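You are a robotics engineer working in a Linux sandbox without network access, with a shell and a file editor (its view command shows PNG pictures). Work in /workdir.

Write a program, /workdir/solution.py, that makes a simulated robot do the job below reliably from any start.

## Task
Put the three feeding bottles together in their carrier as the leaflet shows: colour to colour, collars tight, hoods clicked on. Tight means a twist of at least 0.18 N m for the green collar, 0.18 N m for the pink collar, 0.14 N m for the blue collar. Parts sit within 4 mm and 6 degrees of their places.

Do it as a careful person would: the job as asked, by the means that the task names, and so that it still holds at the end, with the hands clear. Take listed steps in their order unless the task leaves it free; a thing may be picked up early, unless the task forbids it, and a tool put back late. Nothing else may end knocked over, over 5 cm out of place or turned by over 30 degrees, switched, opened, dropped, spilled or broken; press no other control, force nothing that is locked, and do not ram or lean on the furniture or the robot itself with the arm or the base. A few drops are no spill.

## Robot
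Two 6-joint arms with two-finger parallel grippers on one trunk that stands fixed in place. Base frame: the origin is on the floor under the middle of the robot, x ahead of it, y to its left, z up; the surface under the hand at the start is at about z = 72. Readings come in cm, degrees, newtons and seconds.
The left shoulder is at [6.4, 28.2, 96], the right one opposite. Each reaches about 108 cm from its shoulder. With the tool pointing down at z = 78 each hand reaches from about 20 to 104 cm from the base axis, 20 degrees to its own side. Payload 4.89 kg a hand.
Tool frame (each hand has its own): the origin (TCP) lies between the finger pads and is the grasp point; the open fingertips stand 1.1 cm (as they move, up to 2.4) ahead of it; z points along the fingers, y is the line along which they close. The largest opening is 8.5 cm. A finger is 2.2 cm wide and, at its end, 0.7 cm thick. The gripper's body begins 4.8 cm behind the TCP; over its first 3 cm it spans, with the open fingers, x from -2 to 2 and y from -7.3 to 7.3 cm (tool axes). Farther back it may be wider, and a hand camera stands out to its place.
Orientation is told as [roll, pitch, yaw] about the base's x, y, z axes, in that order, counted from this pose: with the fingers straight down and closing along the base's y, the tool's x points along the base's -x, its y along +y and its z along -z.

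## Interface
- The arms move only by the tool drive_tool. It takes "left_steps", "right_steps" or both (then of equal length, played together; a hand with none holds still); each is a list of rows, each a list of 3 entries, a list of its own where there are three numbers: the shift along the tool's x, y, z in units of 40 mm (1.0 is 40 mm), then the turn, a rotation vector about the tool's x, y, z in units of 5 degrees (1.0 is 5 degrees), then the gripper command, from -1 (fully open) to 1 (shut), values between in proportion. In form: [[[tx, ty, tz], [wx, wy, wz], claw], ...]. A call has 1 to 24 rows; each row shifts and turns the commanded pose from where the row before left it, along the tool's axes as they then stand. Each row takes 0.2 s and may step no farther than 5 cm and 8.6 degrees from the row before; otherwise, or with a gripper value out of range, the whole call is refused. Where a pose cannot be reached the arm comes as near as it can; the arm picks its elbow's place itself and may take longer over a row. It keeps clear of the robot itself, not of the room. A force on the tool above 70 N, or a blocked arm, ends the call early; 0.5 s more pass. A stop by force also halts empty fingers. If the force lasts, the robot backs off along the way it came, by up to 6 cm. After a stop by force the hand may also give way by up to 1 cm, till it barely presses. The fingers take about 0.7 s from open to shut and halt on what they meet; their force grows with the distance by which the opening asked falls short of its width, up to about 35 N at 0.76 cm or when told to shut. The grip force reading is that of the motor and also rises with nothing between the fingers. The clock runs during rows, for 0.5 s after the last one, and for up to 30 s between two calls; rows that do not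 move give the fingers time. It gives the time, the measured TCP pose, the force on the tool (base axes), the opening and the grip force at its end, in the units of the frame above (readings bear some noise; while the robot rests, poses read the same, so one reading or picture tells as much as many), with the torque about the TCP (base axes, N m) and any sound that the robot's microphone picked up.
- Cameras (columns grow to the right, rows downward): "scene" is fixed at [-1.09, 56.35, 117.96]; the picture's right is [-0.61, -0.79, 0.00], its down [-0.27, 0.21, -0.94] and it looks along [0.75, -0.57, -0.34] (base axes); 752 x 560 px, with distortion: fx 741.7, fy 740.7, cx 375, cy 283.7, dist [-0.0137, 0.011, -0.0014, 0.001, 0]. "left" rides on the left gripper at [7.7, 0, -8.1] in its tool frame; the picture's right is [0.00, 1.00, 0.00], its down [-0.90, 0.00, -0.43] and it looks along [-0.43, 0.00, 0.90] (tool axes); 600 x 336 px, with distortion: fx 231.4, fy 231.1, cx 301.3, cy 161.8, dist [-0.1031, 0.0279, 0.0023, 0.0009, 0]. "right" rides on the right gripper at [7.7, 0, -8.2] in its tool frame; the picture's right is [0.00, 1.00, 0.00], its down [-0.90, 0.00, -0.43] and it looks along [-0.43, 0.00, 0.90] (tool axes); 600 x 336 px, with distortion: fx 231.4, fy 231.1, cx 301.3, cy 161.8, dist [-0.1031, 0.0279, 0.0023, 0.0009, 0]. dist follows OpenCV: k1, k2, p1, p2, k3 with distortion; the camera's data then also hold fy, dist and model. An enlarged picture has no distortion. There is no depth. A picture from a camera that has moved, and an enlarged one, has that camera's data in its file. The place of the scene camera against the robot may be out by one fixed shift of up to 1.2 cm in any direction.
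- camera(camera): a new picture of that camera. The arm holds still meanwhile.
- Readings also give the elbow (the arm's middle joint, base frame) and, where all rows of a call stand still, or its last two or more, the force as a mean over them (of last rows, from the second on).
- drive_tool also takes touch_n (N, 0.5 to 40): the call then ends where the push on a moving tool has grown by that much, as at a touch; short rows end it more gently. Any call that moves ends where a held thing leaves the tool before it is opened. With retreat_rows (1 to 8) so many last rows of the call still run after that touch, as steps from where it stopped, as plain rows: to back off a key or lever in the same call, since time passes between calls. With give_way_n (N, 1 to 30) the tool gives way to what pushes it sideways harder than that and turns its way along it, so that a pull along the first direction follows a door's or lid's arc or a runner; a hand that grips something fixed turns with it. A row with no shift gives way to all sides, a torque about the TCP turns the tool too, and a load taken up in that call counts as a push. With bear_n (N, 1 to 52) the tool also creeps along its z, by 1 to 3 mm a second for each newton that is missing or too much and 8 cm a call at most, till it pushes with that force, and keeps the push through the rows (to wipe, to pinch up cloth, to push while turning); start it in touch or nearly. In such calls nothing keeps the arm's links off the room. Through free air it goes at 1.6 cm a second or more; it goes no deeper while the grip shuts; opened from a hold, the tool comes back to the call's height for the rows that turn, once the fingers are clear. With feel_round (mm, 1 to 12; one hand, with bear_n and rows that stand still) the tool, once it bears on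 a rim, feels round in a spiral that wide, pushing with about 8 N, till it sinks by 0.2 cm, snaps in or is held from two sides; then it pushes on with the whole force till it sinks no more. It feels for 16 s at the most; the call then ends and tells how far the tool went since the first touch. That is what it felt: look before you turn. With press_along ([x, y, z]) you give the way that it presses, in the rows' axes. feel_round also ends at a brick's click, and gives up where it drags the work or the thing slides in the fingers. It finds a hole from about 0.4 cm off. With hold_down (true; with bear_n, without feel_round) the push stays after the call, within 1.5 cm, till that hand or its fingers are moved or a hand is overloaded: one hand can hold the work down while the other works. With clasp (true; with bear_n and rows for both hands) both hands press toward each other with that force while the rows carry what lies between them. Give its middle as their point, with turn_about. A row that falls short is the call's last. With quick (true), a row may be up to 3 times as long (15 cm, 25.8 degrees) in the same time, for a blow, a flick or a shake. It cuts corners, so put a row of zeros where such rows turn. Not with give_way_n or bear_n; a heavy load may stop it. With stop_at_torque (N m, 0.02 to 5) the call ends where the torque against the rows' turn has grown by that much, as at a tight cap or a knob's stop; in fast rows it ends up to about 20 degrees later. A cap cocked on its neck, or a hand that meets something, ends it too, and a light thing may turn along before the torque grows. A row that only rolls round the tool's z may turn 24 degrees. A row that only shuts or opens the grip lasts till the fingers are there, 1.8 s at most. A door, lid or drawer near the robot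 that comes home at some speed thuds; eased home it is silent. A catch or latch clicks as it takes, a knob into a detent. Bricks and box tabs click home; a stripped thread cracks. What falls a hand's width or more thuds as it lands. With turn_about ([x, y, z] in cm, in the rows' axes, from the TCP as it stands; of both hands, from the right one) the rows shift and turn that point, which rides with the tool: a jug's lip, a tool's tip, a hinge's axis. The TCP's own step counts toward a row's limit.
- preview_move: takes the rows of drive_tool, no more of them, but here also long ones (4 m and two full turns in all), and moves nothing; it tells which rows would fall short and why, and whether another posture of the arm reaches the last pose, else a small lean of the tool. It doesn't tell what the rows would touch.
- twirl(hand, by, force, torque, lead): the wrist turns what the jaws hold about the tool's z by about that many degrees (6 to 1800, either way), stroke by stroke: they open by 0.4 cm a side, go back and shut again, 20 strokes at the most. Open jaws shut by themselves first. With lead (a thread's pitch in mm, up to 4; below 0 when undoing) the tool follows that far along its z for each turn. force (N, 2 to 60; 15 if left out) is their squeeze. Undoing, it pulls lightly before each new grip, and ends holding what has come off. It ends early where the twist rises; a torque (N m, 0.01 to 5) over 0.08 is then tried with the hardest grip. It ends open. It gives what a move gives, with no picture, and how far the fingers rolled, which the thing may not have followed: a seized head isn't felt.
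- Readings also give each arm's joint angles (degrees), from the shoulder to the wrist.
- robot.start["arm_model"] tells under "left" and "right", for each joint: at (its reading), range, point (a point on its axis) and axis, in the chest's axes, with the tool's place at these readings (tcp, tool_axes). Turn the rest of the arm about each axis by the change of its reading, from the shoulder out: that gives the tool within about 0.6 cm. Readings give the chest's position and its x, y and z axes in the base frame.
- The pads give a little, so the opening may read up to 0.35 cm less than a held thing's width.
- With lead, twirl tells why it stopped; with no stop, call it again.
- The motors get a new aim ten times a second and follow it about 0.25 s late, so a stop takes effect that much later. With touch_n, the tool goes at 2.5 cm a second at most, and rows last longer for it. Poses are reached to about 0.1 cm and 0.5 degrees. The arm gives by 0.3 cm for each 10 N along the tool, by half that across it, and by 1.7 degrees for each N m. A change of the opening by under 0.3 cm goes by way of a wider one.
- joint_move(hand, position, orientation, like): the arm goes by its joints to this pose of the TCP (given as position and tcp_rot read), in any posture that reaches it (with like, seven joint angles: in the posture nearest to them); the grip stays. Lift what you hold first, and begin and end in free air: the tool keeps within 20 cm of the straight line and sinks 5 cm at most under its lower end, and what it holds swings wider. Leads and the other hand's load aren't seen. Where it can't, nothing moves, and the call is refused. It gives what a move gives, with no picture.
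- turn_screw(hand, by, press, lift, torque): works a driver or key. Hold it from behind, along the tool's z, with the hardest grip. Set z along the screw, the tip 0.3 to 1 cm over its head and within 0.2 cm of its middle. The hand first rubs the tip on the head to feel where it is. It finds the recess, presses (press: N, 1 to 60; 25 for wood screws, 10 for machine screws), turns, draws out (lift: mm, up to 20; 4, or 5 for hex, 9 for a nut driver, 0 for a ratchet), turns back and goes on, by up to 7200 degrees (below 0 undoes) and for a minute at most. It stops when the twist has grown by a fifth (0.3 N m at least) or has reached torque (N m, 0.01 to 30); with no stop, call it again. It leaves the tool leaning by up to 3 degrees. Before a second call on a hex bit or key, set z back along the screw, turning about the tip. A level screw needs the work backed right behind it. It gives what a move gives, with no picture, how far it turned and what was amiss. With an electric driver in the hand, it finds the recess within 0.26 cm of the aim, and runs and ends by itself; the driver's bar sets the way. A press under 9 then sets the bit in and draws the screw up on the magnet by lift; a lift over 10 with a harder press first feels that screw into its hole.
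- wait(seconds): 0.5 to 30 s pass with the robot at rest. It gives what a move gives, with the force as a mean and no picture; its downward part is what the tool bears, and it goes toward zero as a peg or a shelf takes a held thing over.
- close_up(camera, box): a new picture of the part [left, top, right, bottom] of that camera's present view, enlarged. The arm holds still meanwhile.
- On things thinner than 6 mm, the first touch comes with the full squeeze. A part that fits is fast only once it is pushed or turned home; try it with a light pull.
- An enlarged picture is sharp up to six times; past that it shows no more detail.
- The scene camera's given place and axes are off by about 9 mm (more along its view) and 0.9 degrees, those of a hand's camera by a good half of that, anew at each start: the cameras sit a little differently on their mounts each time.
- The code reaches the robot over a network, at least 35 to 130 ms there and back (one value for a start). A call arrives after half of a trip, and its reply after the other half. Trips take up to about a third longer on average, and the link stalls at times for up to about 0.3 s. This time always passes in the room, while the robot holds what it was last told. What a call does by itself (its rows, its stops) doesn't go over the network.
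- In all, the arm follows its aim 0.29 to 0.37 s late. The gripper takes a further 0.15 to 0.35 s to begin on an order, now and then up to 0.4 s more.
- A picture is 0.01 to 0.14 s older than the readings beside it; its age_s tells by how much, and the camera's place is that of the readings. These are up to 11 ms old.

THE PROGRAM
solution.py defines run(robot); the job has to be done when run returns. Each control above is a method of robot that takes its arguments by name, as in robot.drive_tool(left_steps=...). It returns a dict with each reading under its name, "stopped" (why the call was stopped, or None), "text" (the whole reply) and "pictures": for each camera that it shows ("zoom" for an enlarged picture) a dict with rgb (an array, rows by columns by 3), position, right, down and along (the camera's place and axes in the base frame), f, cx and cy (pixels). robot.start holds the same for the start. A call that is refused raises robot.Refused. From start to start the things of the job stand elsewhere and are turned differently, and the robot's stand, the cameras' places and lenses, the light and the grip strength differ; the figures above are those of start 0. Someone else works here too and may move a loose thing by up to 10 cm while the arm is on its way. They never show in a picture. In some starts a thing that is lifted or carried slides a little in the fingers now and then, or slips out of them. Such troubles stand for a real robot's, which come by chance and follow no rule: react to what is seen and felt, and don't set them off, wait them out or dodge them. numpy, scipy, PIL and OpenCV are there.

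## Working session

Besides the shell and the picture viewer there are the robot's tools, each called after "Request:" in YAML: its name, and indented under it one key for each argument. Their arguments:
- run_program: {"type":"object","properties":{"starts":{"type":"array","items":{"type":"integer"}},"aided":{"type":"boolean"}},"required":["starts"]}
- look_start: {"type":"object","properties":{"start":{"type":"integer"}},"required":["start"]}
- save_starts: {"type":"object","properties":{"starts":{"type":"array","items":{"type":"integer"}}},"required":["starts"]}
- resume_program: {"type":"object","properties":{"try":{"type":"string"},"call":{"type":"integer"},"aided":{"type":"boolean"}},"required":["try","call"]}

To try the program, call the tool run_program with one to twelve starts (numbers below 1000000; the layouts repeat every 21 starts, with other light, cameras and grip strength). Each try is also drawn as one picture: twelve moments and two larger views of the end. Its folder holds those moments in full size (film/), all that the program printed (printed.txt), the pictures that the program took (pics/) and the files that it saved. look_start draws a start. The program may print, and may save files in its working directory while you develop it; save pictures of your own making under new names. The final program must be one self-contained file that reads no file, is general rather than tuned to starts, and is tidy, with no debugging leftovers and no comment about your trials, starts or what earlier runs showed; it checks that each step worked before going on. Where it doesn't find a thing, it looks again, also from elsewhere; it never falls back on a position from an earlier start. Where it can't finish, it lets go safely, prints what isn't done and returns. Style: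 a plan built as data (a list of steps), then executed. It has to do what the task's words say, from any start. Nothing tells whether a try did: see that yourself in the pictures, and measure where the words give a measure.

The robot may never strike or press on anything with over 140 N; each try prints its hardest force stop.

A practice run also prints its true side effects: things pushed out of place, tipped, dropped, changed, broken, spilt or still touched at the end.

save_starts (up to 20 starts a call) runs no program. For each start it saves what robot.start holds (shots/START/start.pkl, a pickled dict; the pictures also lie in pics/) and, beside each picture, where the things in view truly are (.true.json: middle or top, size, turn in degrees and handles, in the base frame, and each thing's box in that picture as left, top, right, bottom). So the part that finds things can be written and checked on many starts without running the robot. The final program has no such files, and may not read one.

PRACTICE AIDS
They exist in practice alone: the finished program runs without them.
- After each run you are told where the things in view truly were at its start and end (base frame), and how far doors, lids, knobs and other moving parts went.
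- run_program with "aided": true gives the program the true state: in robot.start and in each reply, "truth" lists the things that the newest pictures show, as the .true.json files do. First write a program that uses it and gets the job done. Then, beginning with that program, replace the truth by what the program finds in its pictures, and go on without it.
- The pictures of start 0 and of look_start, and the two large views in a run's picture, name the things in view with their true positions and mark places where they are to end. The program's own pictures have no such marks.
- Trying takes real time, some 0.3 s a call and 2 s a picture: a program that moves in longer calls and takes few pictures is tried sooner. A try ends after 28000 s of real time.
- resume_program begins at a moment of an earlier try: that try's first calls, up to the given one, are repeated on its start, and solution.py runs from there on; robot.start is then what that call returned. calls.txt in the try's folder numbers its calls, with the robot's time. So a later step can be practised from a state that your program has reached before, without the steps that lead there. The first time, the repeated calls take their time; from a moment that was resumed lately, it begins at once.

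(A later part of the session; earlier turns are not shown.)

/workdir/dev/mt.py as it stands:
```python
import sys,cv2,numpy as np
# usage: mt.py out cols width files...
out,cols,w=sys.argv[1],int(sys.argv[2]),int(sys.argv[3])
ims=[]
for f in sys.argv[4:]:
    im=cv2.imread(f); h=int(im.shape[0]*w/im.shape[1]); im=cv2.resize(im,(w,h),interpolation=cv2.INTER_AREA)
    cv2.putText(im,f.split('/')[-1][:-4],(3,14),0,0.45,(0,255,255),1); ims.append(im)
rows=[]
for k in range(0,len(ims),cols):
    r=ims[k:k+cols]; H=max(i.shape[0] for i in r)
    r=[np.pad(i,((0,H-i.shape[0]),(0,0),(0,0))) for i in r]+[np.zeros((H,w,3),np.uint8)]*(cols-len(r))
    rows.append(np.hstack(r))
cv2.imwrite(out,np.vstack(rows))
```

```bash
cd /workdir; d=$(ls -d runs/* | tail -1); echo $d; grep -v '^grip' $d/printed.txt | head -75 | cut -c1-200; python3 dev/mt.py dev/o.png 2 600 $(ls $d/pics/*zoom.png | tail -n +1 | awk '{a[NR]=$0} END{for(i=1;i<=NR;i++) print a[i]}' | sed -n '3p;$p')
```

```text
runs/008_start0
    collar [74.4, 5.2, 85.3] [84.3, 86.3] 0 bottle [74.4, 5.2, 79.2] 83.0 rel 145.0
move [70.16 10.4  98.54] n=10 rt=1.6 | t 155.7 [70.11, 10.32, 98.64] [0.1, -57.5, -50.1] F [0.6, -0.8, -0.3] M [0.04, 0.01, 0.03] gap 6.65 0.1  
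exact [70.16 10.4  84.54] k=2 | t 163.2 [70.14, 10.35, 84.53] [0.6, -58.1, -50.8] F [-0.4, -0.4, 0.5] M [-0.01, -0.04, -0.02] gap 6.65 0.0  
exact [74.52  5.2  80.3 ] k=2 | t 170.3 [74.52, 5.14, 80.47] [0.2, -58.3, -49.9] F [-0.1, -0.5, -0.3] M [-0.04, 0.01, 0.0] gap 6.65 0.2  ['the left forearm leant on something, up to 59 N', 'hardest pr
move [ 74.52   5.2  102.  ] n=9 rt=7.6 | t 175.1 [74.43, 5.17, 101.76] [-0.4, 0.1, -24.9] F [0.0, 0.7, 0.6] M [0.0, 0.02, 0.02] gap 6.47 0.0  ['the left forearm leant on something, up to 47 N', 'harde
exact [74.52  5.2  90.  ] k=2 | t 182.4 [74.55, 5.2, 90.07] [-0.1, 0.4, -24.9] F [1.6, 0.6, 0.3] M [-0.04, 0.05, -0.01] gap 6.47 0.0  ['the left forearm leant on something, up to 18 N', 'hardest press
exact [74.52  5.2  86.6 ] k=2 | t 189.4 [74.5, 5.25, 86.64] [-0.1, -0.2, -25.4] F [-0.1, 0.2, -0.6] M [-0.01, 0.01, 0.02] gap 6.47 0.0  ['the left forearm leant on something, up to 8 N', 'hardest pres
    collar [74.4, 5.3, 85.3] [84.3, 86.3] 0 bottle [74.4, 5.3, 79.2] 83.0 rel 145.0
10 yaw -35.1 z 86.7 F [1.9, 0.0, 1.4] M [-0.04, 0.01, -0.02] LM [-0.02, -0.12, -0.01] []
20 yaw -45.2 z 86.69 F [-2.4, -0.8, 2.1] M [-0.04, 0.07, 0.01] LM [-0.1, 0.04, -0.04] []
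30 yaw -55.1 z 86.68 F [-1.4, -2.5, 1.7] M [-0.08, 0.01, 0.01] LM [-0.1, 0.05, -0.02] []
40 yaw -65.3 z 86.67 F [-2.3, -2.2, 2.1] M [0.0, 0.03, 0.04] LM [-0.11, -0.01, -0.04] []
50 yaw -75.2 z 86.67 F [-1.0, -2.0, 0.4] M [-0.13, 0.05, 0.05] LM [-0.08, -0.03, -0.01] []
    collar [74.4, 5.4, 85.3] [84.3, 86.3] 0 bottle [74.4, 5.3, 79.2] 83.0 rel 195.0
60 yaw -34.9 z 86.63 F [0.4, 0.7, -0.4] M [0.0, -0.01, 0.04] LM [0.03, -0.06, -0.07] []
70 yaw -45.0 z 86.62 F [0.2, -0.9, -0.2] M [-0.02, -0.03, 0.0] LM [-0.04, -0.09, -0.03] []
80 yaw -54.9 z 86.62 F [0.7, -1.1, 0.1] M [0.02, -0.04, 0.08] LM [-0.05, -0.07, -0.05] []
90 yaw -65.1 z 86.61 F [-3.3, -0.7, -0.6] M [0.0, 0.05, -0.01] LM [-0.03, 0.03, -0.02] []
100 yaw -75.2 z 86.6 F [-3.9, -0.1, -0.3] M [-0.01, 0.07, 0.04] LM [-0.03, 0.08, -0.04] []
    collar [74.4, 5.3, 85.2] [84.2, 86.2] 0 bottle [74.4, 5.3, 79.2] 83.0 rel 245.0
110 yaw -35.0 z 86.65 F [1.2, 1.0, 2.3] M [0.17, -0.07, 0.07] LM [-0.1, -0.1, -0.03] []
120 yaw -44.6 z 86.65 F [1.7, -0.6, -0.3] M [0.01, -0.01, 0.03] LM [-0.02, -0.07, -0.05] []
130 yaw -54.9 z 86.64 F [0.3, -1.5, -0.4] M [0.03, -0.01, 0.01] LM [-0.12, 0.02, -0.04] []
140 yaw -64.7 z 86.63 F [-2.8, -2.9, 1.0] M [-0.02, 0.0, 0.04] LM [-0.12, 0.1, -0.05] []
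150 yaw -75.0 z 86.62 F [-2.9, -2.9, 2.3] M [-0.01, -0.05, 0.04] LM [-0.19, 0.09, 0.01] []
    collar [74.4, 5.4, 85.2] [84.2, 86.2] 0 bottle [74.4, 5.4, 79.2] 83.0 rel 295.0
160 yaw -34.7 z 86.67 F [-1.9, -1.9, 0.9] M [-0.08, 0.04, 0.03] LM [-0.12, 0.01, -0.03] []
170 yaw -45.0 z 86.66 F [-2.1, -2.8, 1.6] M [0.0, 0.0, 0.06] LM [-0.15, 0.08, -0.04] []
180 yaw -54.9 z 86.66 F [-1.8, -2.9, 0.1] M [-0.03, 0.02, 0.03] LM [-0.16, 0.04, 0.01] []
190 yaw -65.0 z 86.65 F [-2.7, -3.3, 0.3] M [-0.08, 0.06, 0.02] LM [-0.11, 0.02, -0.01] []
200 yaw -74.8 z 86.64 F [-3.9, -3.9, 0.9] M [-0.15, 0.1, 0.03] LM [-0.14, 0.14, 0.01] []
    collar [74.5, 5.4, 85.1] [84.1, 86.2] 0 bottle [74.4, 5.4, 79.2] 83.0 rel 345.0
210 yaw -35.0 z 86.6 F [-0.6, -2.7, -0.5] M [-0.08, 0.06, 0.06] LM [-0.07, -0.04, -0.01] []
220 yaw -45.2 z 86.57 F [1.0, -2.1, -0.3] M [-0.16, 0.17, 0.06] LM [-0.02, -0.1, -0.03] []
230 yaw -55.2 z 86.56 F [-0.9, -3.4, -0.2] M [-0.13, 0.11, 0.05] LM [-0.13, -0.01, -0.02] []
240 yaw -65.0 z 86.55 F [-3.0, -5.3, -0.1] M [-0.18, 0.15, 0.04] LM [-0.2, 0.02, 0.0] []
250 yaw -75.1 z 86.59 F [-3.4, -5.8, 0.2] M [-0.17, 0.12, 0.04] LM [-0.2, 0.09, 0.02] []
    collar [74.4, 5.4, 85.1] [84.1, 86.1] 0 bottle [74.4, 5.4, 79.2] 83.0 rel 35.0
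260 yaw -34.8 z 86.73 F [-3.2, -3.8, 1.8] M [-0.2, 0.18, 0.07] LM [-0.12, 0.05, 0.0] []
270 yaw -44.7 z 86.73 F [-4.1, -5.7, 2.2] M [-0.16, 0.11, 0.06] LM [-0.19, 0.07, 0.01] []
280 yaw -55.0 z 86.69 F [-2.9, -6.0, 2.4] M [-0.2, 0.12, 0.06] LM [-0.22, 0.02, -0.03] []
290 yaw -65.0 z 86.68 F [-2.3, -6.1, 2.0] M [-0.27, 0.02, 0.06] LM [-0.19, 0.05, -0.02] []
300 yaw -74.8 z 86.67 F [-5.1, -7.8, 2.9] M [-0.19, 0.12, 0.06] LM [-0.28, 0.16, -0.04] []
    collar [74.5, 5.5, 85.1] [84.0, 86.1] 1 bottle [74.5, 5.5, 79.2] 83.0 rel 84.0
310 yaw -34.8 z 86.6 F [-3.4, -4.4, -0.2] M [-0.14, 0.15, 0.06] LM [-0.13, 0.03, 0.01] []
320 yaw -45.0 z 86.59 F [-4.1, -5.0, 0.7] M [-0.1, 0.1, 0.04] LM [-0.21, 0.06, -0.05] []
330 yaw -55.0 z 86.58 F [-1.8, -5.8, 1.7] M [-0.16, 0.01, 0.05] LM [-0.18, 0.0, -0.04] []
340 yaw -65.0 z 86.58 F [-2.7, -5.4, 1.6] M [-0.14, 0.05, 0.04] LM [-0.23, 0.05, -0.01] []
350 yaw -74.9 z 86.57 F [-4.8, -7.6, 1.3] M [-0.16, 0.14, 0.03] LM [-0.31, 0.09, 0.0] []
    collar [74.5, 5.5, 85.0] [84.0, 86.1] 1 bottle [74.5, 5.5, 79.2] 83.0 rel 134.0
360 yaw -34.9 z 86.67 F [-3.3, -3.4, 1.9] M [-0.08, 0.06, 0.06] LM [-0.19, 0.05, -0.02] []
370 yaw -44.8 z 86.66 F [-2.5, -4.7, 2.0] M [-0.05, 0.06, 0.04] LM [-0.19, 0.06, -0.01] []
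380 yaw -54.9 z 86.65 F [-3.7, -5.1, 2.4] M [-0.05, 0.07, 0.05] LM [-0.13, 0.15, -0.05] []
390 yaw -65.0 z 86.66 F [-4.7, -4.8, 2.5] M [-0.07, 0.05, 0.03] LM [-0.23, 0.08, -0.03] []
400 yaw -75.0 z 86.65 F [-3.1, -6.9, 0.4] M [-0.14, 0.09, 0.06] LM [-0.27, -0.02, -0.05] []
    collar [74.5, 5.5, 85.0] [84.0, 86.0] 0 bottle [74.4, 5.5, 79.2] 83.0 rel 184.0
410 yaw -35.1 z 86.64 F [-2.1, -3.5, 1.2] M [-0.13, 0.08, 0.03] LM [-0.08, -0.01, -0.02] []
420 yaw -45.1 z 86.63 F [-3.9, -5.2, 2.2] M [-0.14, 0.14, 0.04] LM [-0.16, 0.05, -0.05] []
430 yaw -54.9 z 86.63 F [-4.9, -5.6, 0.9] M [-0.15, 0.15, 0.03] LM [-0.18, 0.07, -0.04] []
440 yaw -65.0 z 86.62 F [-5.1, -5.2, 2.1] M [-0.12, 0.05, 0.05] LM [-0.21, 0.11, -0.06] []
450 yaw -75.1 z 86.61 F [-5.6, -6.2, 2.6] M [-0.18, 0.08, 0.04] LM [-0.2, 0.11, -0.05] []
    collar [74.5, 5.5, 84.9] [83.9, 86.0] 0 bottle [74.4, 5.5, 79.2] 84.0 rel 234.0
460 yaw -35.0 z 86.73 F [-2.5, -4.9, 1.4] M [-0.05, -0.05, 0.04] LM [-0.19, 0.16, -0.05] []
470 yaw -45.0 z 86.7 F [-2.0, -6.2, 2.3] M [-0.04, 0.05, 0.08] LM [-0.19, 0.0, -0.05] []
480 yaw -54.9 z 86.69 F [-2.4, -6.2, 3.5] M [-0.2, 0.14, 0.05] LM [-0.16, 0.04, -0.03] []
490 yaw -65.1 z 86.69 F [-6.3, -5.1, 2.2] M [-0.15, 0.1, 0.08] LM [-0.27, 0.23, -0.03] []
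500 yaw -75.1 z 86.68 F [-6.6, -7.3, 3.1] M [-0.18, 0.19, 0.06] LM [-0.24, 0.13, -0.04] []
    collar [74.5, 5.5, 84.9] [83.9, 85.9] 0 bottle [74.4, 5.5, 79.2] 84.0 rel 284.0
510 yaw -34.9 z 86.72 F [-3.0, -6.1, 4.5] M [-0.18, 0.15, 0.07] LM [-0.18, -0.02, -0.03] []
520 yaw -45.0 z 86.74 F [-4.0, -7.9, 3.4] M [-0.18, 0.19, 0.06] LM [-0.23, 0.03, 0.02] []
530 yaw -55.1 z 86.73 F [-3.3, -8.0, 2.4] M [-0.17, 0.1, 0.08] LM [-0.24, 0.1, -0.05] []
540 yaw -65.1 z 86.72 F [-4.2, -7.0, 3.3] M [-0.14, 0.1, 0.04] LM [-0.28, 0.18, -0.01] []
550 yaw -75.0 z 86.71 F [-6.6, -8.1, 3.1] M [-0.16, 0.3, 0.05] LM [-0.32, 0.28, -0.02] []
    collar [74.5, 5.6, 84.9] [83.8, 85.9] 1 bottle [74.5, 5.5, 79.2] 84.0 rel 333.0
560 yaw -35.0 z 86.75 F [-4.7, -4.8, 3.5] M [-0.19, 0.16, 0.03] LM [-0.17, 0.03, -0.02] []
```

```bash
cd /workdir && ls . src dev runs && cat src/a_head.py src/b_shapes.py
```

```text
.:
dev
pics
runs
shots
solution.py
src
start0

dev:
c1.py
e1.py
e2.py
e3.py
e4.py
e5.py
e6.py
lay.py
lay.txt
lib0.py
m_a0.png
m_a1.png
m_b0.png
m_b1.png
m_c0.png
m_c1.png
m_c2.png
mont.py
mount0.pkl
mt.py
o.png
rect.py
rect2.py
vis.py

runs:
002_start0
003_start0
004_start0
005_start0
006_start0
007_start0
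008_start0

src:
a_head.py
b_shapes.py
c_view.py
"""Puts three feeding bottles together in their carrier: bottles, vent tubes, teats, collars, hoods.

Lengths are in cm, in the robot's base frame. Every part is a solid of revolution; it is found by
fitting its outline to the pictures of the hand cameras, which are first calibrated on the carrier.
"""
from dataclasses import dataclass, field, replace

import cv2
import numpy as np
from scipy import ndimage
from scipy.spatial.transform import Rotation

UP = np.array([0.0, 0.0, 1.0])
HANDS = ("left", "right")
COLOURS = ("green", "pink", "blue")


def unit(v):
    v = np.asarray(v, float)
    return v / np.maximum(np.linalg.norm(v, axis=-1, keepdims=True), 1e-9)


def turn(axis, degrees):
    return Rotation.from_rotvec(unit(axis) * np.radians(degrees)).as_matrix()


def angle_between(a, b):
    return np.degrees(np.arccos(np.clip(unit(a) @ unit(b), -1, 1)))


def turn_onto(a, b):
    """The shortest turn that takes direction a to direction b."""
    axis = np.cross(a, b)
    return turn(axis if np.linalg.norm(axis) > 1e-9 else across(a)[0], angle_between(a, b))


def across(axis):
    """Two unit vectors square to the axis and to each other."""
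    first = unit(np.cross(axis, np.eye(3)[np.argmin(np.abs(axis))]))
    return first, np.cross(axis, first)


def heading(degrees):
    return np.array([np.cos(np.radians(degrees)), np.sin(np.radians(degrees)), 0.0])


# ---------------------------------------------------------------- shapes

class Solid:
    """A solid of revolution, given by its half section (radius, height), drawn anticlockwise."""
    CELL, MARGIN = 0.025, 1.5

    def __init__(self, section, creases=()):
        self.section = np.array(section, float)
        self.creases = creases
        self.radius, self.height = self.section.max(axis=0)
        self.sides = np.roll(self.section, -1, axis=0) - self.section
        self.normals = unit(self.sides[:, ::-1] * [1, -1])
        size = np.ceil([(self.height + 2 * self.MARGIN) / self.CELL, (self.radius + self.MARGIN) / self.CELL])
        inside = np.zeros(size.astype(int), np.uint8)
        corners = np.round((self.section + [0, self.MARGIN]) / self.CELL * 16).astype(np.int32)
        cv2.fillPoly(inside, [corners], 1, shift=4)
        self.field = self.CELL * (ndimage.distance_transform_edt(1 - inside) - ndimage.distance_transform_edt(inside))
        self.outlines = {}

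    def distance(self, r, z):
        """Signed distance from the surface."""
        rows, columns = self.field.shape
        i, j = (z + self.MARGIN) / self.CELL + 0.5, r / self.CELL + 0.5
        i_in, j_in = np.clip(i, 0, rows - 1), np.minimum(j, columns - 1)
        return self.field[i_in.astype(int), j_in.astype(int)] + self.CELL * np.hypot(i - i_in, j - j_in)

    def outline(self, eye_r, eye_z):
        """The edges seen from (eye_r, 0, eye_z): points, tangents, surface normals, and whether
        each lies against the background."""
        step = 0.01 * np.hypot(eye_r, eye_z)
        key = (round(np.degrees(np.arctan2(eye_r, eye_z))), round(np.log(step) * 30))
        if key not in self.outlines:
            self.outlines[key] = self._trace(np.array([eye_r, 0.0, eye_z]))
        return self.outlines[key]

    def _trace(self, eye, spacing=0.3):
        def lift(rz, t):
            return np.stack(np.broadcast_arrays(rz[..., 0] * np.cos(t), rz[..., 0] * np.sin(t), rz[..., 1]), -1)

        found = []
        for i, (corner, side, normal) in enumerate(zip(self.section, self.sides, self.normals)):
            before = self.normals[i - 1]
            if corner[0] > 0:
                t = np.linspace(0, 2 * np.pi, int(2 * np.pi * corner[0] / spacing) + 4, endpoint=False)
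                points = lift(corner, t)
                faces = [np.sum(lift(n, t) * (eye - points), -1) > 0 for n in (before, normal)]
                convex = before[0] * normal[1] - before[1] * normal[0] > 0
                keep = (faces[0] ^ faces[1]) & convex | faces[0] & faces[1] & (i in self.creases)
                tangents = np.stack([-np.sin(t), np.cos(t), 0 * t], -1)
                found.append((points[keep], tangents[keep], lift(unit(before + normal), t)[keep]))
            if normal[0] > 0.05 and eye[0] > 1e-3:
                count = max(1, round(np.linalg.norm(side) / spacing))
                rz = corner + side * (np.arange(count)[:, None] + 0.5) / count
                cosine = (rz[:, 0] - normal[1] * (eye[2] - rz[:, 1]) / normal[0]) / eye[0]
                rz, t = rz[np.abs(cosine) < 1], np.arccos(cosine[np.abs(cosine) < 1])
                found += [(lift(rz, s), lift(unit(side), s), lift(normal, s)) for s in (t, -t)]
        points, tangents, normals = (np.concatenate(column) for column in zip(*found))
        rays = unit(eye - points)
        normals = unit(np.cross(rays, tangents) * np.sum(np.cross(rays, tangents) * normals, -1, keepdims=True))
        steps = np.arange(0.15, np.hypot(self.height, 2 * self.radius), 0.1)[:, None, None]

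        def meets(path):
            return (self.distance(np.hypot(path[..., 0], path[..., 1]), path[..., 2]) < 0).any(axis=0)

        outside = points + 0.06 * normals
        seen = ~meets(outside + steps * rays)
        free = ~meets(outside - (steps - 0.15) * rays)
        return points[seen], tangents[seen], normals[seen], free[seen]


SOLIDS = {
    "bottle": Solid([(0, 0), (2.4, 0), (2.6, 0.2), (2.6, 8.6), (2.3, 9.2), (1.8, 9.7), (1.82, 11.2), (1.47, 11.2),
                     (1.47, 9.6), (0, 9.6)], creases=(6, 7)),
    "tube": Solid([(0, 0), (0.34, 0), (0.34, 6.8), (1.02, 6.8), (1.3, 7.2), (1.3, 7.5), (1.8, 7.5), (1.8, 7.8),
                   (0.75, 7.8), (0.75, 8.55), (0.6, 8.7), (0, 8.7)], creases=(6, 7)),
    "teat": Solid([(0, 1.2), (0.85, 1.2), (0.85, 0), (1.8, 0), (1.8, 0.3), (1.26, 0.3), (1.26, 1.27), (1.08, 1.92),
                   (0.66, 2.35), (0.5, 2.9), (0.58, 3.5), (0.45, 4.0), (0, 4.0)], creases=(2, 4)),
    "collar": Solid([(1.95, 0), (2.52, 0), (2.52, 1.2), (2.2, 1.2), (2.2, 1.85), (2.08, 2.0), (1.35, 2.0), (1.35, 1.6),
                     (1.9, 1.6)], creases=(0, 6)),
    "hood": Solid([(2.28, 0), (2.54, 0), (2.52, 1.0), (2.3, 3.7), (1.85, 4.75), (1.5, 5.0), (0, 5.0), (0, 4.7),
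                   (1.7, 4.6), (2.1, 3.6)]),
    "cup": Solid([(0, 0), (3.13, 0), (3.13, 3.2), (2.88, 3.2), (2.68, 3.0), (2.68, 0.05), (0, 0.05)], creases=(2, 4)),
    "peg": Solid([(0, 0), (1.6, 0), (1.6, 0.3), (0.9, 0.3), (0.9, 4.5), (0.4, 4.5), (0.4, 0.5), (0, 0.5)], creases=(4, 5)),
}

# Weights on log red, green and blue that make a thing of each colour stand out from its surroundings.
TINTS = {"green": (-0.8, 1.3, -0.5), "pink": (0.7, -1.4, 0.7), "blue": (-0.9, 0.0, 0.9), "amber": (0.8, 0.0, -0.8),
         "white": (-0.2, 0.0, 0.9), "grey": (0.0, 0.0, 0.0)}


@dataclass(eq=False)
class Part:
    """A solid with the middle of its foot at foot and its axis pointing from foot to head."""
    kind: str
    colour: str
    foot: np.ndarray
    axis: np.ndarray = field(default_factory=UP.copy)
    score: float = 0.0

    @property
    def solid(self):
        return SOLIDS[self.kind]

    @property
    def middle(self):
        return self.at(self.solid.height / 2)

    @property
    def tilt(self):
        return angle_between(self.axis, UP)

    @property
    def name(self):
        return f"{self.colour} {self.kind}"

    def at(self, height):
        return self.foot + height * self.axis

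    def moved(self, rotation=np.eye(3), shift=0.0):
        return replace(self, foot=rotation @ self.foot + shift, axis=rotation @ self.axis)

    def distance(self, points):
        offset = points - self.foot
        z = offset @ self.axis
        return self.solid.distance(np.sqrt(np.maximum(np.einsum("...i,...i", offset, offset) - z * z, 0)), z)

    def outline(self, eye):
        """Edge points seen from eye, their outward normals, and whether each lies against the background."""
        z = (eye - self.foot) @ self.axis
        side = eye - self.at(z)
        r = np.linalg.norm(side)
        towards = side / r if r > 1e-6 else across(self.axis)[0]
        frame = np.array([towards, np.cross(self.axis, towards), self.axis])
        points, _, normals, free = self.solid.outline(r, z)
        return self.foot + points @ frame, normals @ frame, free

    def hides(self, points, eye):
        """Which of the points this part hides from eye."""
        rays = unit(eye - points)
        along = np.sum((self.middle - points) * rays, -1)
        size = np.hypot(self.solid.radius, self.solid.height / 2)
        near = (np.linalg.norm(points + along[:, None] * rays - self.middle, axis=-1) < size) & (along > -size)
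        hidden = np.zeros(len(points), bool)
        if near.any():
            steps = np.maximum(along[near] + np.arange(-size, size, 0.2)[:, None], 0.3)
            hidden[near] = (self.distance(points[near] + steps[..., None] * rays[near]) < 0.05).any(axis=0)
        return hidden

    def surface(self, spacing=0.6):
        """Points spread over the outside."""
        first, second = across(self.axis)
        rings = []
        for corner, side in zip(self.solid.section, self.solid.sides):
            for r, z in corner + side * np.arange(0, 1, spacing / np.linalg.norm(side))[:, None]:
                t = np.linspace(0, 2 * np.pi, int(2 * np.pi * r / spacing) + 1, endpoint=False)[:, None]
                rings.append(self.at(z) + r * (np.cos(t) * first + np.sin(t) * second))
        return np.concatenate(rings)


@dataclass
class Dot:
    """One of the oval colour marks on the carrier."""
    colour: str
    foot: np.ndarray
    frame: np.ndarray
    kind = "dot"
    HALF_AXES = np.array([0.93, 1.5, 0.0])

    def outline(self, eye):
        circle = np.array([heading(degrees) for degrees in range(0, 360, 8)])
        points = self.foot + circle * self.HALF_AXES @ self.frame.T
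        outward = circle * self.HALF_AXES[[1, 0, 2]] @ self.frame.T
        normals = np.cross(np.cross(UP, outward), eye - points)
        return points, unit(normals), np.ones(len(points), bool)
```

```bash
cd /workdir && cat src/c_view.py dev/lib0.py dev/vis.py dev/mt.py
```

```text
# ---------------------------------------------------------------- pictures

class Mount:
    """How a camera really sits, against its given place: a shift and a turn in its own axes."""

    def __init__(self):
        self.shift, self.turn = np.zeros(3), np.zeros(3)


class View:
    """One picture with its camera model."""

    def __init__(self, picture, mount, hand=None, tool=None, gap=None):
        self.rgb, self.mount, self.hand, self.tool, self.gap = picture["rgb"], mount, hand, tool, gap
        self.given_eye = np.array(picture["position"], float)
        axes = np.array([picture["right"], picture["down"], picture["along"]], float).T
        self.given_axes = Rotation.from_matrix(axes).as_matrix()
        self.f = np.array([picture["f"], picture.get("fy", picture["f"])], float)
        self.centre = np.array([picture["cx"], picture["cy"]], float)
        self.dist = np.array(picture.get("dist", np.zeros(5)), float)
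        self.size = np.array(self.rgb.shape[1::-1])
        self.levels = [np.log(self.rgb.astype(np.float32) + 12)]
        self.cover = None
        self.update()

    def update(self):
        self.eye = self.given_eye + self.given_axes @ self.mount.shift
        self.axes = self.given_axes @ Rotation.from_rotvec(self.mount.turn).as_matrix()

    def project(self, points):
        local = (points - self.eye) @ self.axes
        x, y = np.clip(np.moveaxis(local[..., :2] / np.maximum(local[..., 2:], 0.5), -1, 0), -4, 4)
        k1, k2, p1, p2, k3 = self.dist
        r2 = x * x + y * y
        gain = 1 + r2 * (k1 + r2 * (k2 + r2 * k3))
        bent = np.stack([x * gain + 2 * p1 * x * y + p2 * (r2 + 2 * x * x),
                         y * gain + p1 * (r2 + 2 * y * y) + 2 * p2 * x * y], -1)
        return np.where(((local[..., 2] > 0.5) & (r2 < 4))[..., None], bent * self.f + self.centre, -1e3)

    def rays(self, pixels):
        matrix = np.array([[self.f[0], 0, self.centre[0]], [0, self.f[1], self.centre[1]], [0, 0, 1]])
        flat = cv2.undistortPointsIter(np.array(pixels, float).reshape(-1, 1, 2), matrix, self.dist, None, None,
                                       (cv2.TERM_CRITERIA_COUNT, 30, 0))[:, 0]
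        return unit(np.c_[flat, np.ones(len(flat))] @ self.axes.T)

    def on_level(self, pixels, z):
        rays = self.rays(pixels)
        return self.eye + rays * (z - self.eye[2]) / np.minimum(rays[:, 2:], -0.05)

    def pixel_size(self, point):
        return max((point - self.eye) @ self.axes[:, 2], 1.0) / self.f[0]

    def shows(self, points, border=2):
        """Which points fall into the picture and not behind the camera's own gripper."""
        pixels = self.project(points)
        inside = np.all((pixels > border) & (pixels < self.size - 1 - border), axis=-1)
        if self.cover is not None:
            u, v = np.moveaxis(np.where(inside[..., None], pixels, 0).astype(int), -1, 0)
            inside &= (points - self.eye) @ self.axes[:, 2] < self.cover[v, u]
        return inside

    def sample(self, points, grain=0.0):
        """Log colours where the points (rows, columns, 3) fall, smoothed to about grain pixels."""
        level = int(np.clip(np.log2(max(grain, 1)), 0, 4))
        while len(self.levels) <= level:
            self.levels.append(cv2.pyrDown(self.levels[-1]))
        pixels = (self.project(points) / 2 ** level).astype(np.float32)
        return cv2.remap(self.levels[level], pixels, None, cv2.INTER_LINEAR, borderMode=cv2.BORDER_REPLICATE)


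class Edges:
    """A part's predicted edges in one picture, with how much the picture looks like that edge at
    each offset along their normals."""
    STEPS = 24

    def __init__(self, part, view, reach, others=()):
        points, normals, free = part.outline(view.eye)
        seen = view.shows(points) & view.shows(points + 0.15 * normals)
        self.share = seen.mean() if len(seen) else 0.0
        for other in others:
            if seen.any():
                seen[seen] = ~other.hides(points[seen], view.eye)
        self.points, self.normals, self.free, self.view = points[seen], normals[seen], free[seen], view
        self.count = int(seen.sum())
        if not self.count:
            return
        pixel = view.pixel_size(self.points.mean(axis=0))
        self.step = max(reach / self.STEPS, pixel / 2)
        self.blur = max(2 * self.step, pixel, 0.025)
        offsets = self.step * np.arange(-self.STEPS, self.STEPS + 1)
        colours = view.sample(self.points[:, None] + offsets[:, None] * self.normals[:, None], self.blur / pixel)
        sigma = self.blur / self.step
        fall = -ndimage.gaussian_filter1d(colours, sigma, axis=1, order=1, mode="nearest") * sigma * 3.0
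        plain = np.hypot(0.7 * fall.mean(-1), 1.5 * fall.std(-1))
        signed = fall @ np.array(TINTS[part.colour], np.float32)
        mix = {"grey": 1.0, "white": 0.35}.get(part.colour, 0.15)
        weight = np.where(self.free, mix, 1.0)[:, None] if part.kind != "dot" else 0.0
        self.strength = weight * plain + (1 - weight) * signed
        self.likeness = np.tanh(self.strength / 0.2) * np.where(self.free, 1.0, 0.5)[:, None]

    def nearest(self, expected, spread):
        """The offset of the likeliest edge about each expected offset, and its weight."""
        s = self.strength
        index = np.arange(1, s.shape[1] - 1)
        peak = (s[:, 1:-1] >= s[:, :-2]) & (s[:, 1:-1] > s[:, 2:])
        miss = ((index - self.STEPS) * self.step - expected[:, None]) / max(spread, 1.5 * self.step)
        merit = np.where(peak, np.maximum(self.likeness[:, 1:-1], 0), 0) * np.exp(-0.5 * miss ** 2)
        best, rows = merit.argmax(axis=1) + 1, np.arange(len(s))
        a, b, c = s[rows, best - 1], s[rows, best], s[rows, best + 1]
        vertex = np.clip(0.5 * (a - c) / np.minimum(a - 2 * b + c, -1e-9), -0.5, 0.5)
        return (best + vertex - self.STEPS) * self.step, merit.max(axis=1)


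def best_change(edges, slopes, spread, stiffness, pull=0.0, search=True):
    """The change of the unknowns that lays the edges on the pictures. slopes tells how each edge
    point's offset depends on them; spread is how far each may be off; stiffness and pull state a
    quadratic prior. Returns the change and the mean likeness reached."""
    slope = np.concatenate(slopes)
    step = np.concatenate([np.full(e.count, e.step) for e in edges])
    likeness = np.concatenate([e.likeness for e in edges])
    rows = np.arange(len(slope))

    def merit(changes, use=rows):
        index = np.rint(changes @ slope[use].T / step[use]).astype(int) + Edges.STEPS
        return likeness[use, np.clip(index, 0, 2 * Edges.STEPS)].mean(axis=-1)

    change = np.zeros(slope.shape[1])
    if search:
        random, use = np.random.default_rng(0), rows[::1 + len(rows) // 500]
        shape = np.linalg.cholesky(np.linalg.inv(np.diag(1 / np.square(spread)) + stiffness))
        change = shape @ shape.T @ (pull + change)
        for scale in (1.0, 0.6, 0.35, 0.2):
            trials = change + scale * np.r_[np.zeros((1, len(change))), random.normal(size=(300, len(change)))] @ shape.T
            cost = 0.5 * np.sum(trials @ stiffness * trials, axis=1) - trials @ (pull + 0 * change)
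            change = trials[np.argmax(merit(trials, use) - 0.003 * cost)]
    for width in (2.0, 1.5, 1.0, 1.0):
        found = [e.nearest(s @ change, width * e.blur) for e, s in zip(edges, slopes)]
        offset, weight = (np.concatenate(column) for column in zip(*found))
        weight = weight / np.concatenate([np.full(e.count, 2 * e.blur) for e in edges]) ** 2
        normal = slope.T @ (weight[:, None] * slope) + stiffness + np.diag(0.1 / np.square(spread))
        change = np.linalg.solve(normal, slope.T @ (weight * offset) + pull)
    return change, float(merit(change))


def fit(part, views, reaches, others=(), lean=10.0, prior=None):
    """The part moved so that its edges lie on those in the views, searching as far as each of the
    reaches in turn. lean is how many degrees its axis may be off; prior(part) gives further
    (direction, point, distance, tolerance) conditions on where points of it lie."""
    for stage, reach in enumerate(reaches):
        edges = [e for e in (Edges(part, view, reach, others) for view in views) if e.count > 8]
        if not edges:
            return replace(part, score=0.0)
        middle, turns = part.middle, np.array(across(part.axis)).T

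        def slope(points, normals):
            return np.c_[normals, np.cross(points - middle, normals) @ turns]

        stiffness, pull = np.zeros((5, 5)), np.zeros(5)
        for direction, point, distance, tolerance in prior(part) if prior else ():
            row = slope(point[None], direction[None])[0]
            stiffness += np.outer(row, row) / tolerance ** 2
            pull += row * (distance - point @ direction) / tolerance ** 2
        spread = np.array([0.4 * reach] * 3 + [np.radians(lean) * reach / reaches[0]] * 2)
        change, score = best_change(edges, [slope(e.points, e.normals) for e in edges], spread, stiffness, pull,
                                    search=stage == 0 or reach > 0.3)
        axis = Rotation.from_rotvec(turns @ change[3:]).apply(part.axis)
        part = replace(part, foot=middle + change[:3] - axis * part.solid.height / 2, axis=axis, score=score)
    return part


import numpy as np, time, pickle
from scipy.spatial.transform import Rotation as Rot
R0=np.diag([-1.,1,-1])
def rpy2R(r): return Rot.from_euler('xyz',r,degrees=True).as_matrix()@R0
def R2rpy(R): return Rot.from_matrix(R@R0).as_euler('xyz',degrees=True)
class Bot:
    def __init__(s,robot):
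        s.r=robot; s.last=robot.start; s.g={'left':-1.,'right':-1.}; s.truth=robot.start.get('truth')
    def up(s,r):
        if 'left_position' in r: s.last=r
        if r.get('truth'): s.truth=r['truth']
        return r
    def pose(s,h): return np.array(s.last[h+'_position']),rpy2R(s.last[h+'_tcp_rot'])
    def rows(s,h,p,R,g,step=4.,ang=8.):
        p0,Ra=s.pose(h); p=np.array(p,float)
        rv=Rot.from_matrix(Ra.T@R).as_rotvec()
        n=int(max(1,np.ceil(np.linalg.norm(p-p0)/step),np.ceil(np.degrees(np.linalg.norm(rv))/ang)))
        out=[]
        for i in range(n):
            Ri=Ra@Rot.from_rotvec(rv*i/n).as_matrix()
            out.append([list(map(float,Ri.T@(p-p0)/n/4)),list(map(float,np.degrees(rv)/n/5)),float(g)])
        return out
    def move(s,h,p,R=None,g=None,step=4.,ang=8.,verbose=True,**kw):
        if R is None: R=s.pose(h)[1]
        elif np.shape(R)==(3,): R=rpy2R(R)
        if g is not None: s.g[h]=g
        rows=s.rows(h,p,R,s.g[h],step,ang)
        for k in range(0,len(rows),24):
            t=time.time()
            r=s.up(s.r.drive_tool(**{h+'_steps':rows[k:k+24]},**kw))
            if verbose: s.say(h,r,'move %s n=%d rt=%.1f'%(np.round(p,2),len(rows),time.time()-t))
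            if r['stopped']: break
        return r
    def exact(s,h,p,R=None,**kw):
        if R is None: R=s.pose(h)[1]
        s.move(h,p,R,verbose=False,**kw)
        for k in range(3):
            s.up(s.r.wait(seconds=0.5)); e=np.linalg.norm(s.pose(h)[0]-p)
            if e<0.04: break
            s.move(h,p,R,verbose=False)
        s.say(h,s.last,'exact %s k=%d'%(np.round(p,2),k))
    def tr(s,name,near):
        T=[t for t in s.truth if name in t['name']]
        if not T: print('   no truth',name); return
        t=min(T,key=lambda t:np.linalg.norm(np.array(t['centre'])-near)); print('   TRUTH',t['name'],t['centre'],'yaw',t['yaw'],'tilt',t['tilt'],t['foot_top_z']); return t
    def grip(s,h,g,n=1,**kw):
        s.g[h]=g
        r=s.up(s.r.drive_tool(**{h+'_steps':[[[0,0,0],[0,0,0],float(g)]]*n},**kw)); s.say(h,r,'grip %.2f'%g); return r
    def say(s,h,r,tag=''):
        extra=[l for l in r['text'].split('\n') if not l.startswith(('left_','right_','chest','time')) and 'joints allow' not in l]
        print(tag,'| t',r['time'],r[h+'_position'],r[h+'_tcp_rot'],'F',r[h+'_ft_force'],'M',r[h+'_moment'],'gap',r[h+'_finger_gap'],r[h+'_grasp_force'],'STOP' if r['stopped'] else '',[e[:150] for e in extra] or '')
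    def zoom(s,cam,pic,P,half):
        d=np.array(P)-pic['position']; z=d@pic['along']
        u=pic['cx']+pic['f']*(d@pic['right'])/z; v=pic['cy']+pic['f']*(d@pic['down'])/z
        H,W=pic['rgb'].shape[:2]; hh=max(pic['f']*half/z,H/12); hw=hh*W/H
        u=np.clip(u,hw,W-hw); v=np.clip(v,hh,H-hh)
        return s.up(s.r.close_up(camera=cam,box=[int(u-hw),int(v-hh),int(u+hw),int(v+hh)]))
def gap2g(w): return 1-2*w/8.5
import glob,pickle,json,sys,time
for f in sorted(glob.glob('/workdir/src/*.py')): exec(compile(open(f).read(),f,'exec'))
def draw(view,parts,scale=1,others=False,gain=0.8):
    im=(255*(view.rgb[...,::-1]/255.)**gain).astype(np.uint8)
    im=cv2.resize(im,None,fx=scale,fy=scale,interpolation=cv2.INTER_CUBIC)
    for p in parts:
        X,n,free=p.outline(view.eye); ok=view.shows(X)
        for (u,v),f,o in zip(view.project(X),free,ok):
            if o: cv2.circle(im,(int(((u+.5)*scale-.5)*16),int(((v+.5)*scale-.5)*16)),16,(0,0,255) if f else (0,255,255),-1,cv2.LINE_AA,4)
    return im
def tile(ims,cols,out='/workdir/dev/o.png'):
    H=max(i.shape[0] for i in ims); W=max(i.shape[1] for i in ims)
    ims=[np.pad(i,((0,H-i.shape[0]),(0,W-i.shape[1]),(0,0))) for i in ims]
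    ims+=[ims[0]*0]*(-len(ims)%cols)
    cv2.imwrite(out,np.vstack([np.hstack(ims[k:k+cols]) for k in range(0,len(ims),cols)]))
np.set_printoptions(precision=3,suppress=True,linewidth=170)
def truth_parts(T):
    out=[]
    for t in T:
        n=t['name']; k={'bottle':'bottle','tube':'tube','teat':'teat','collar':'collar','hood':'hood'}.get(n.split()[-1])
        if not k: continue
        c={'tube':'white','teat':'amber'}.get(k,n.split()[0])
        p=Part(k,c,np.array(t['centre'])-[0,0,SOLIDS[k].height/2]); p.t=t
        if t['tilt']==0: p.foot[2]=t['foot_top_z'][0]
        out.append(p)
    return out
import sys,cv2,numpy as np
# usage: mt.py out cols width files...
out,cols,w=sys.argv[1],int(sys.argv[2]),int(sys.argv[3])
ims=[]
for f in sys.argv[4:]:
    im=cv2.imread(f); h=int(im.shape[0]*w/im.shape[1]); im=cv2.resize(im,(w,h),interpolation=cv2.INTER_AREA)
    cv2.putText(im,f.split('/')[-1][:-4],(3,14),0,0.45,(0,255,255),1); ims.append(im)
rows=[]
for k in range(0,len(ims),cols):
    r=ims[k:k+cols]; H=max(i.shape[0] for i in r)
    r=[np.pad(i,((0,H-i.shape[0]),(0,0),(0,0))) for i in r]+[np.zeros((H,w,3),np.uint8)]*(cols-len(r))
    rows.append(np.hstack(r))
cv2.imwrite(out,np.vstack(rows))
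```

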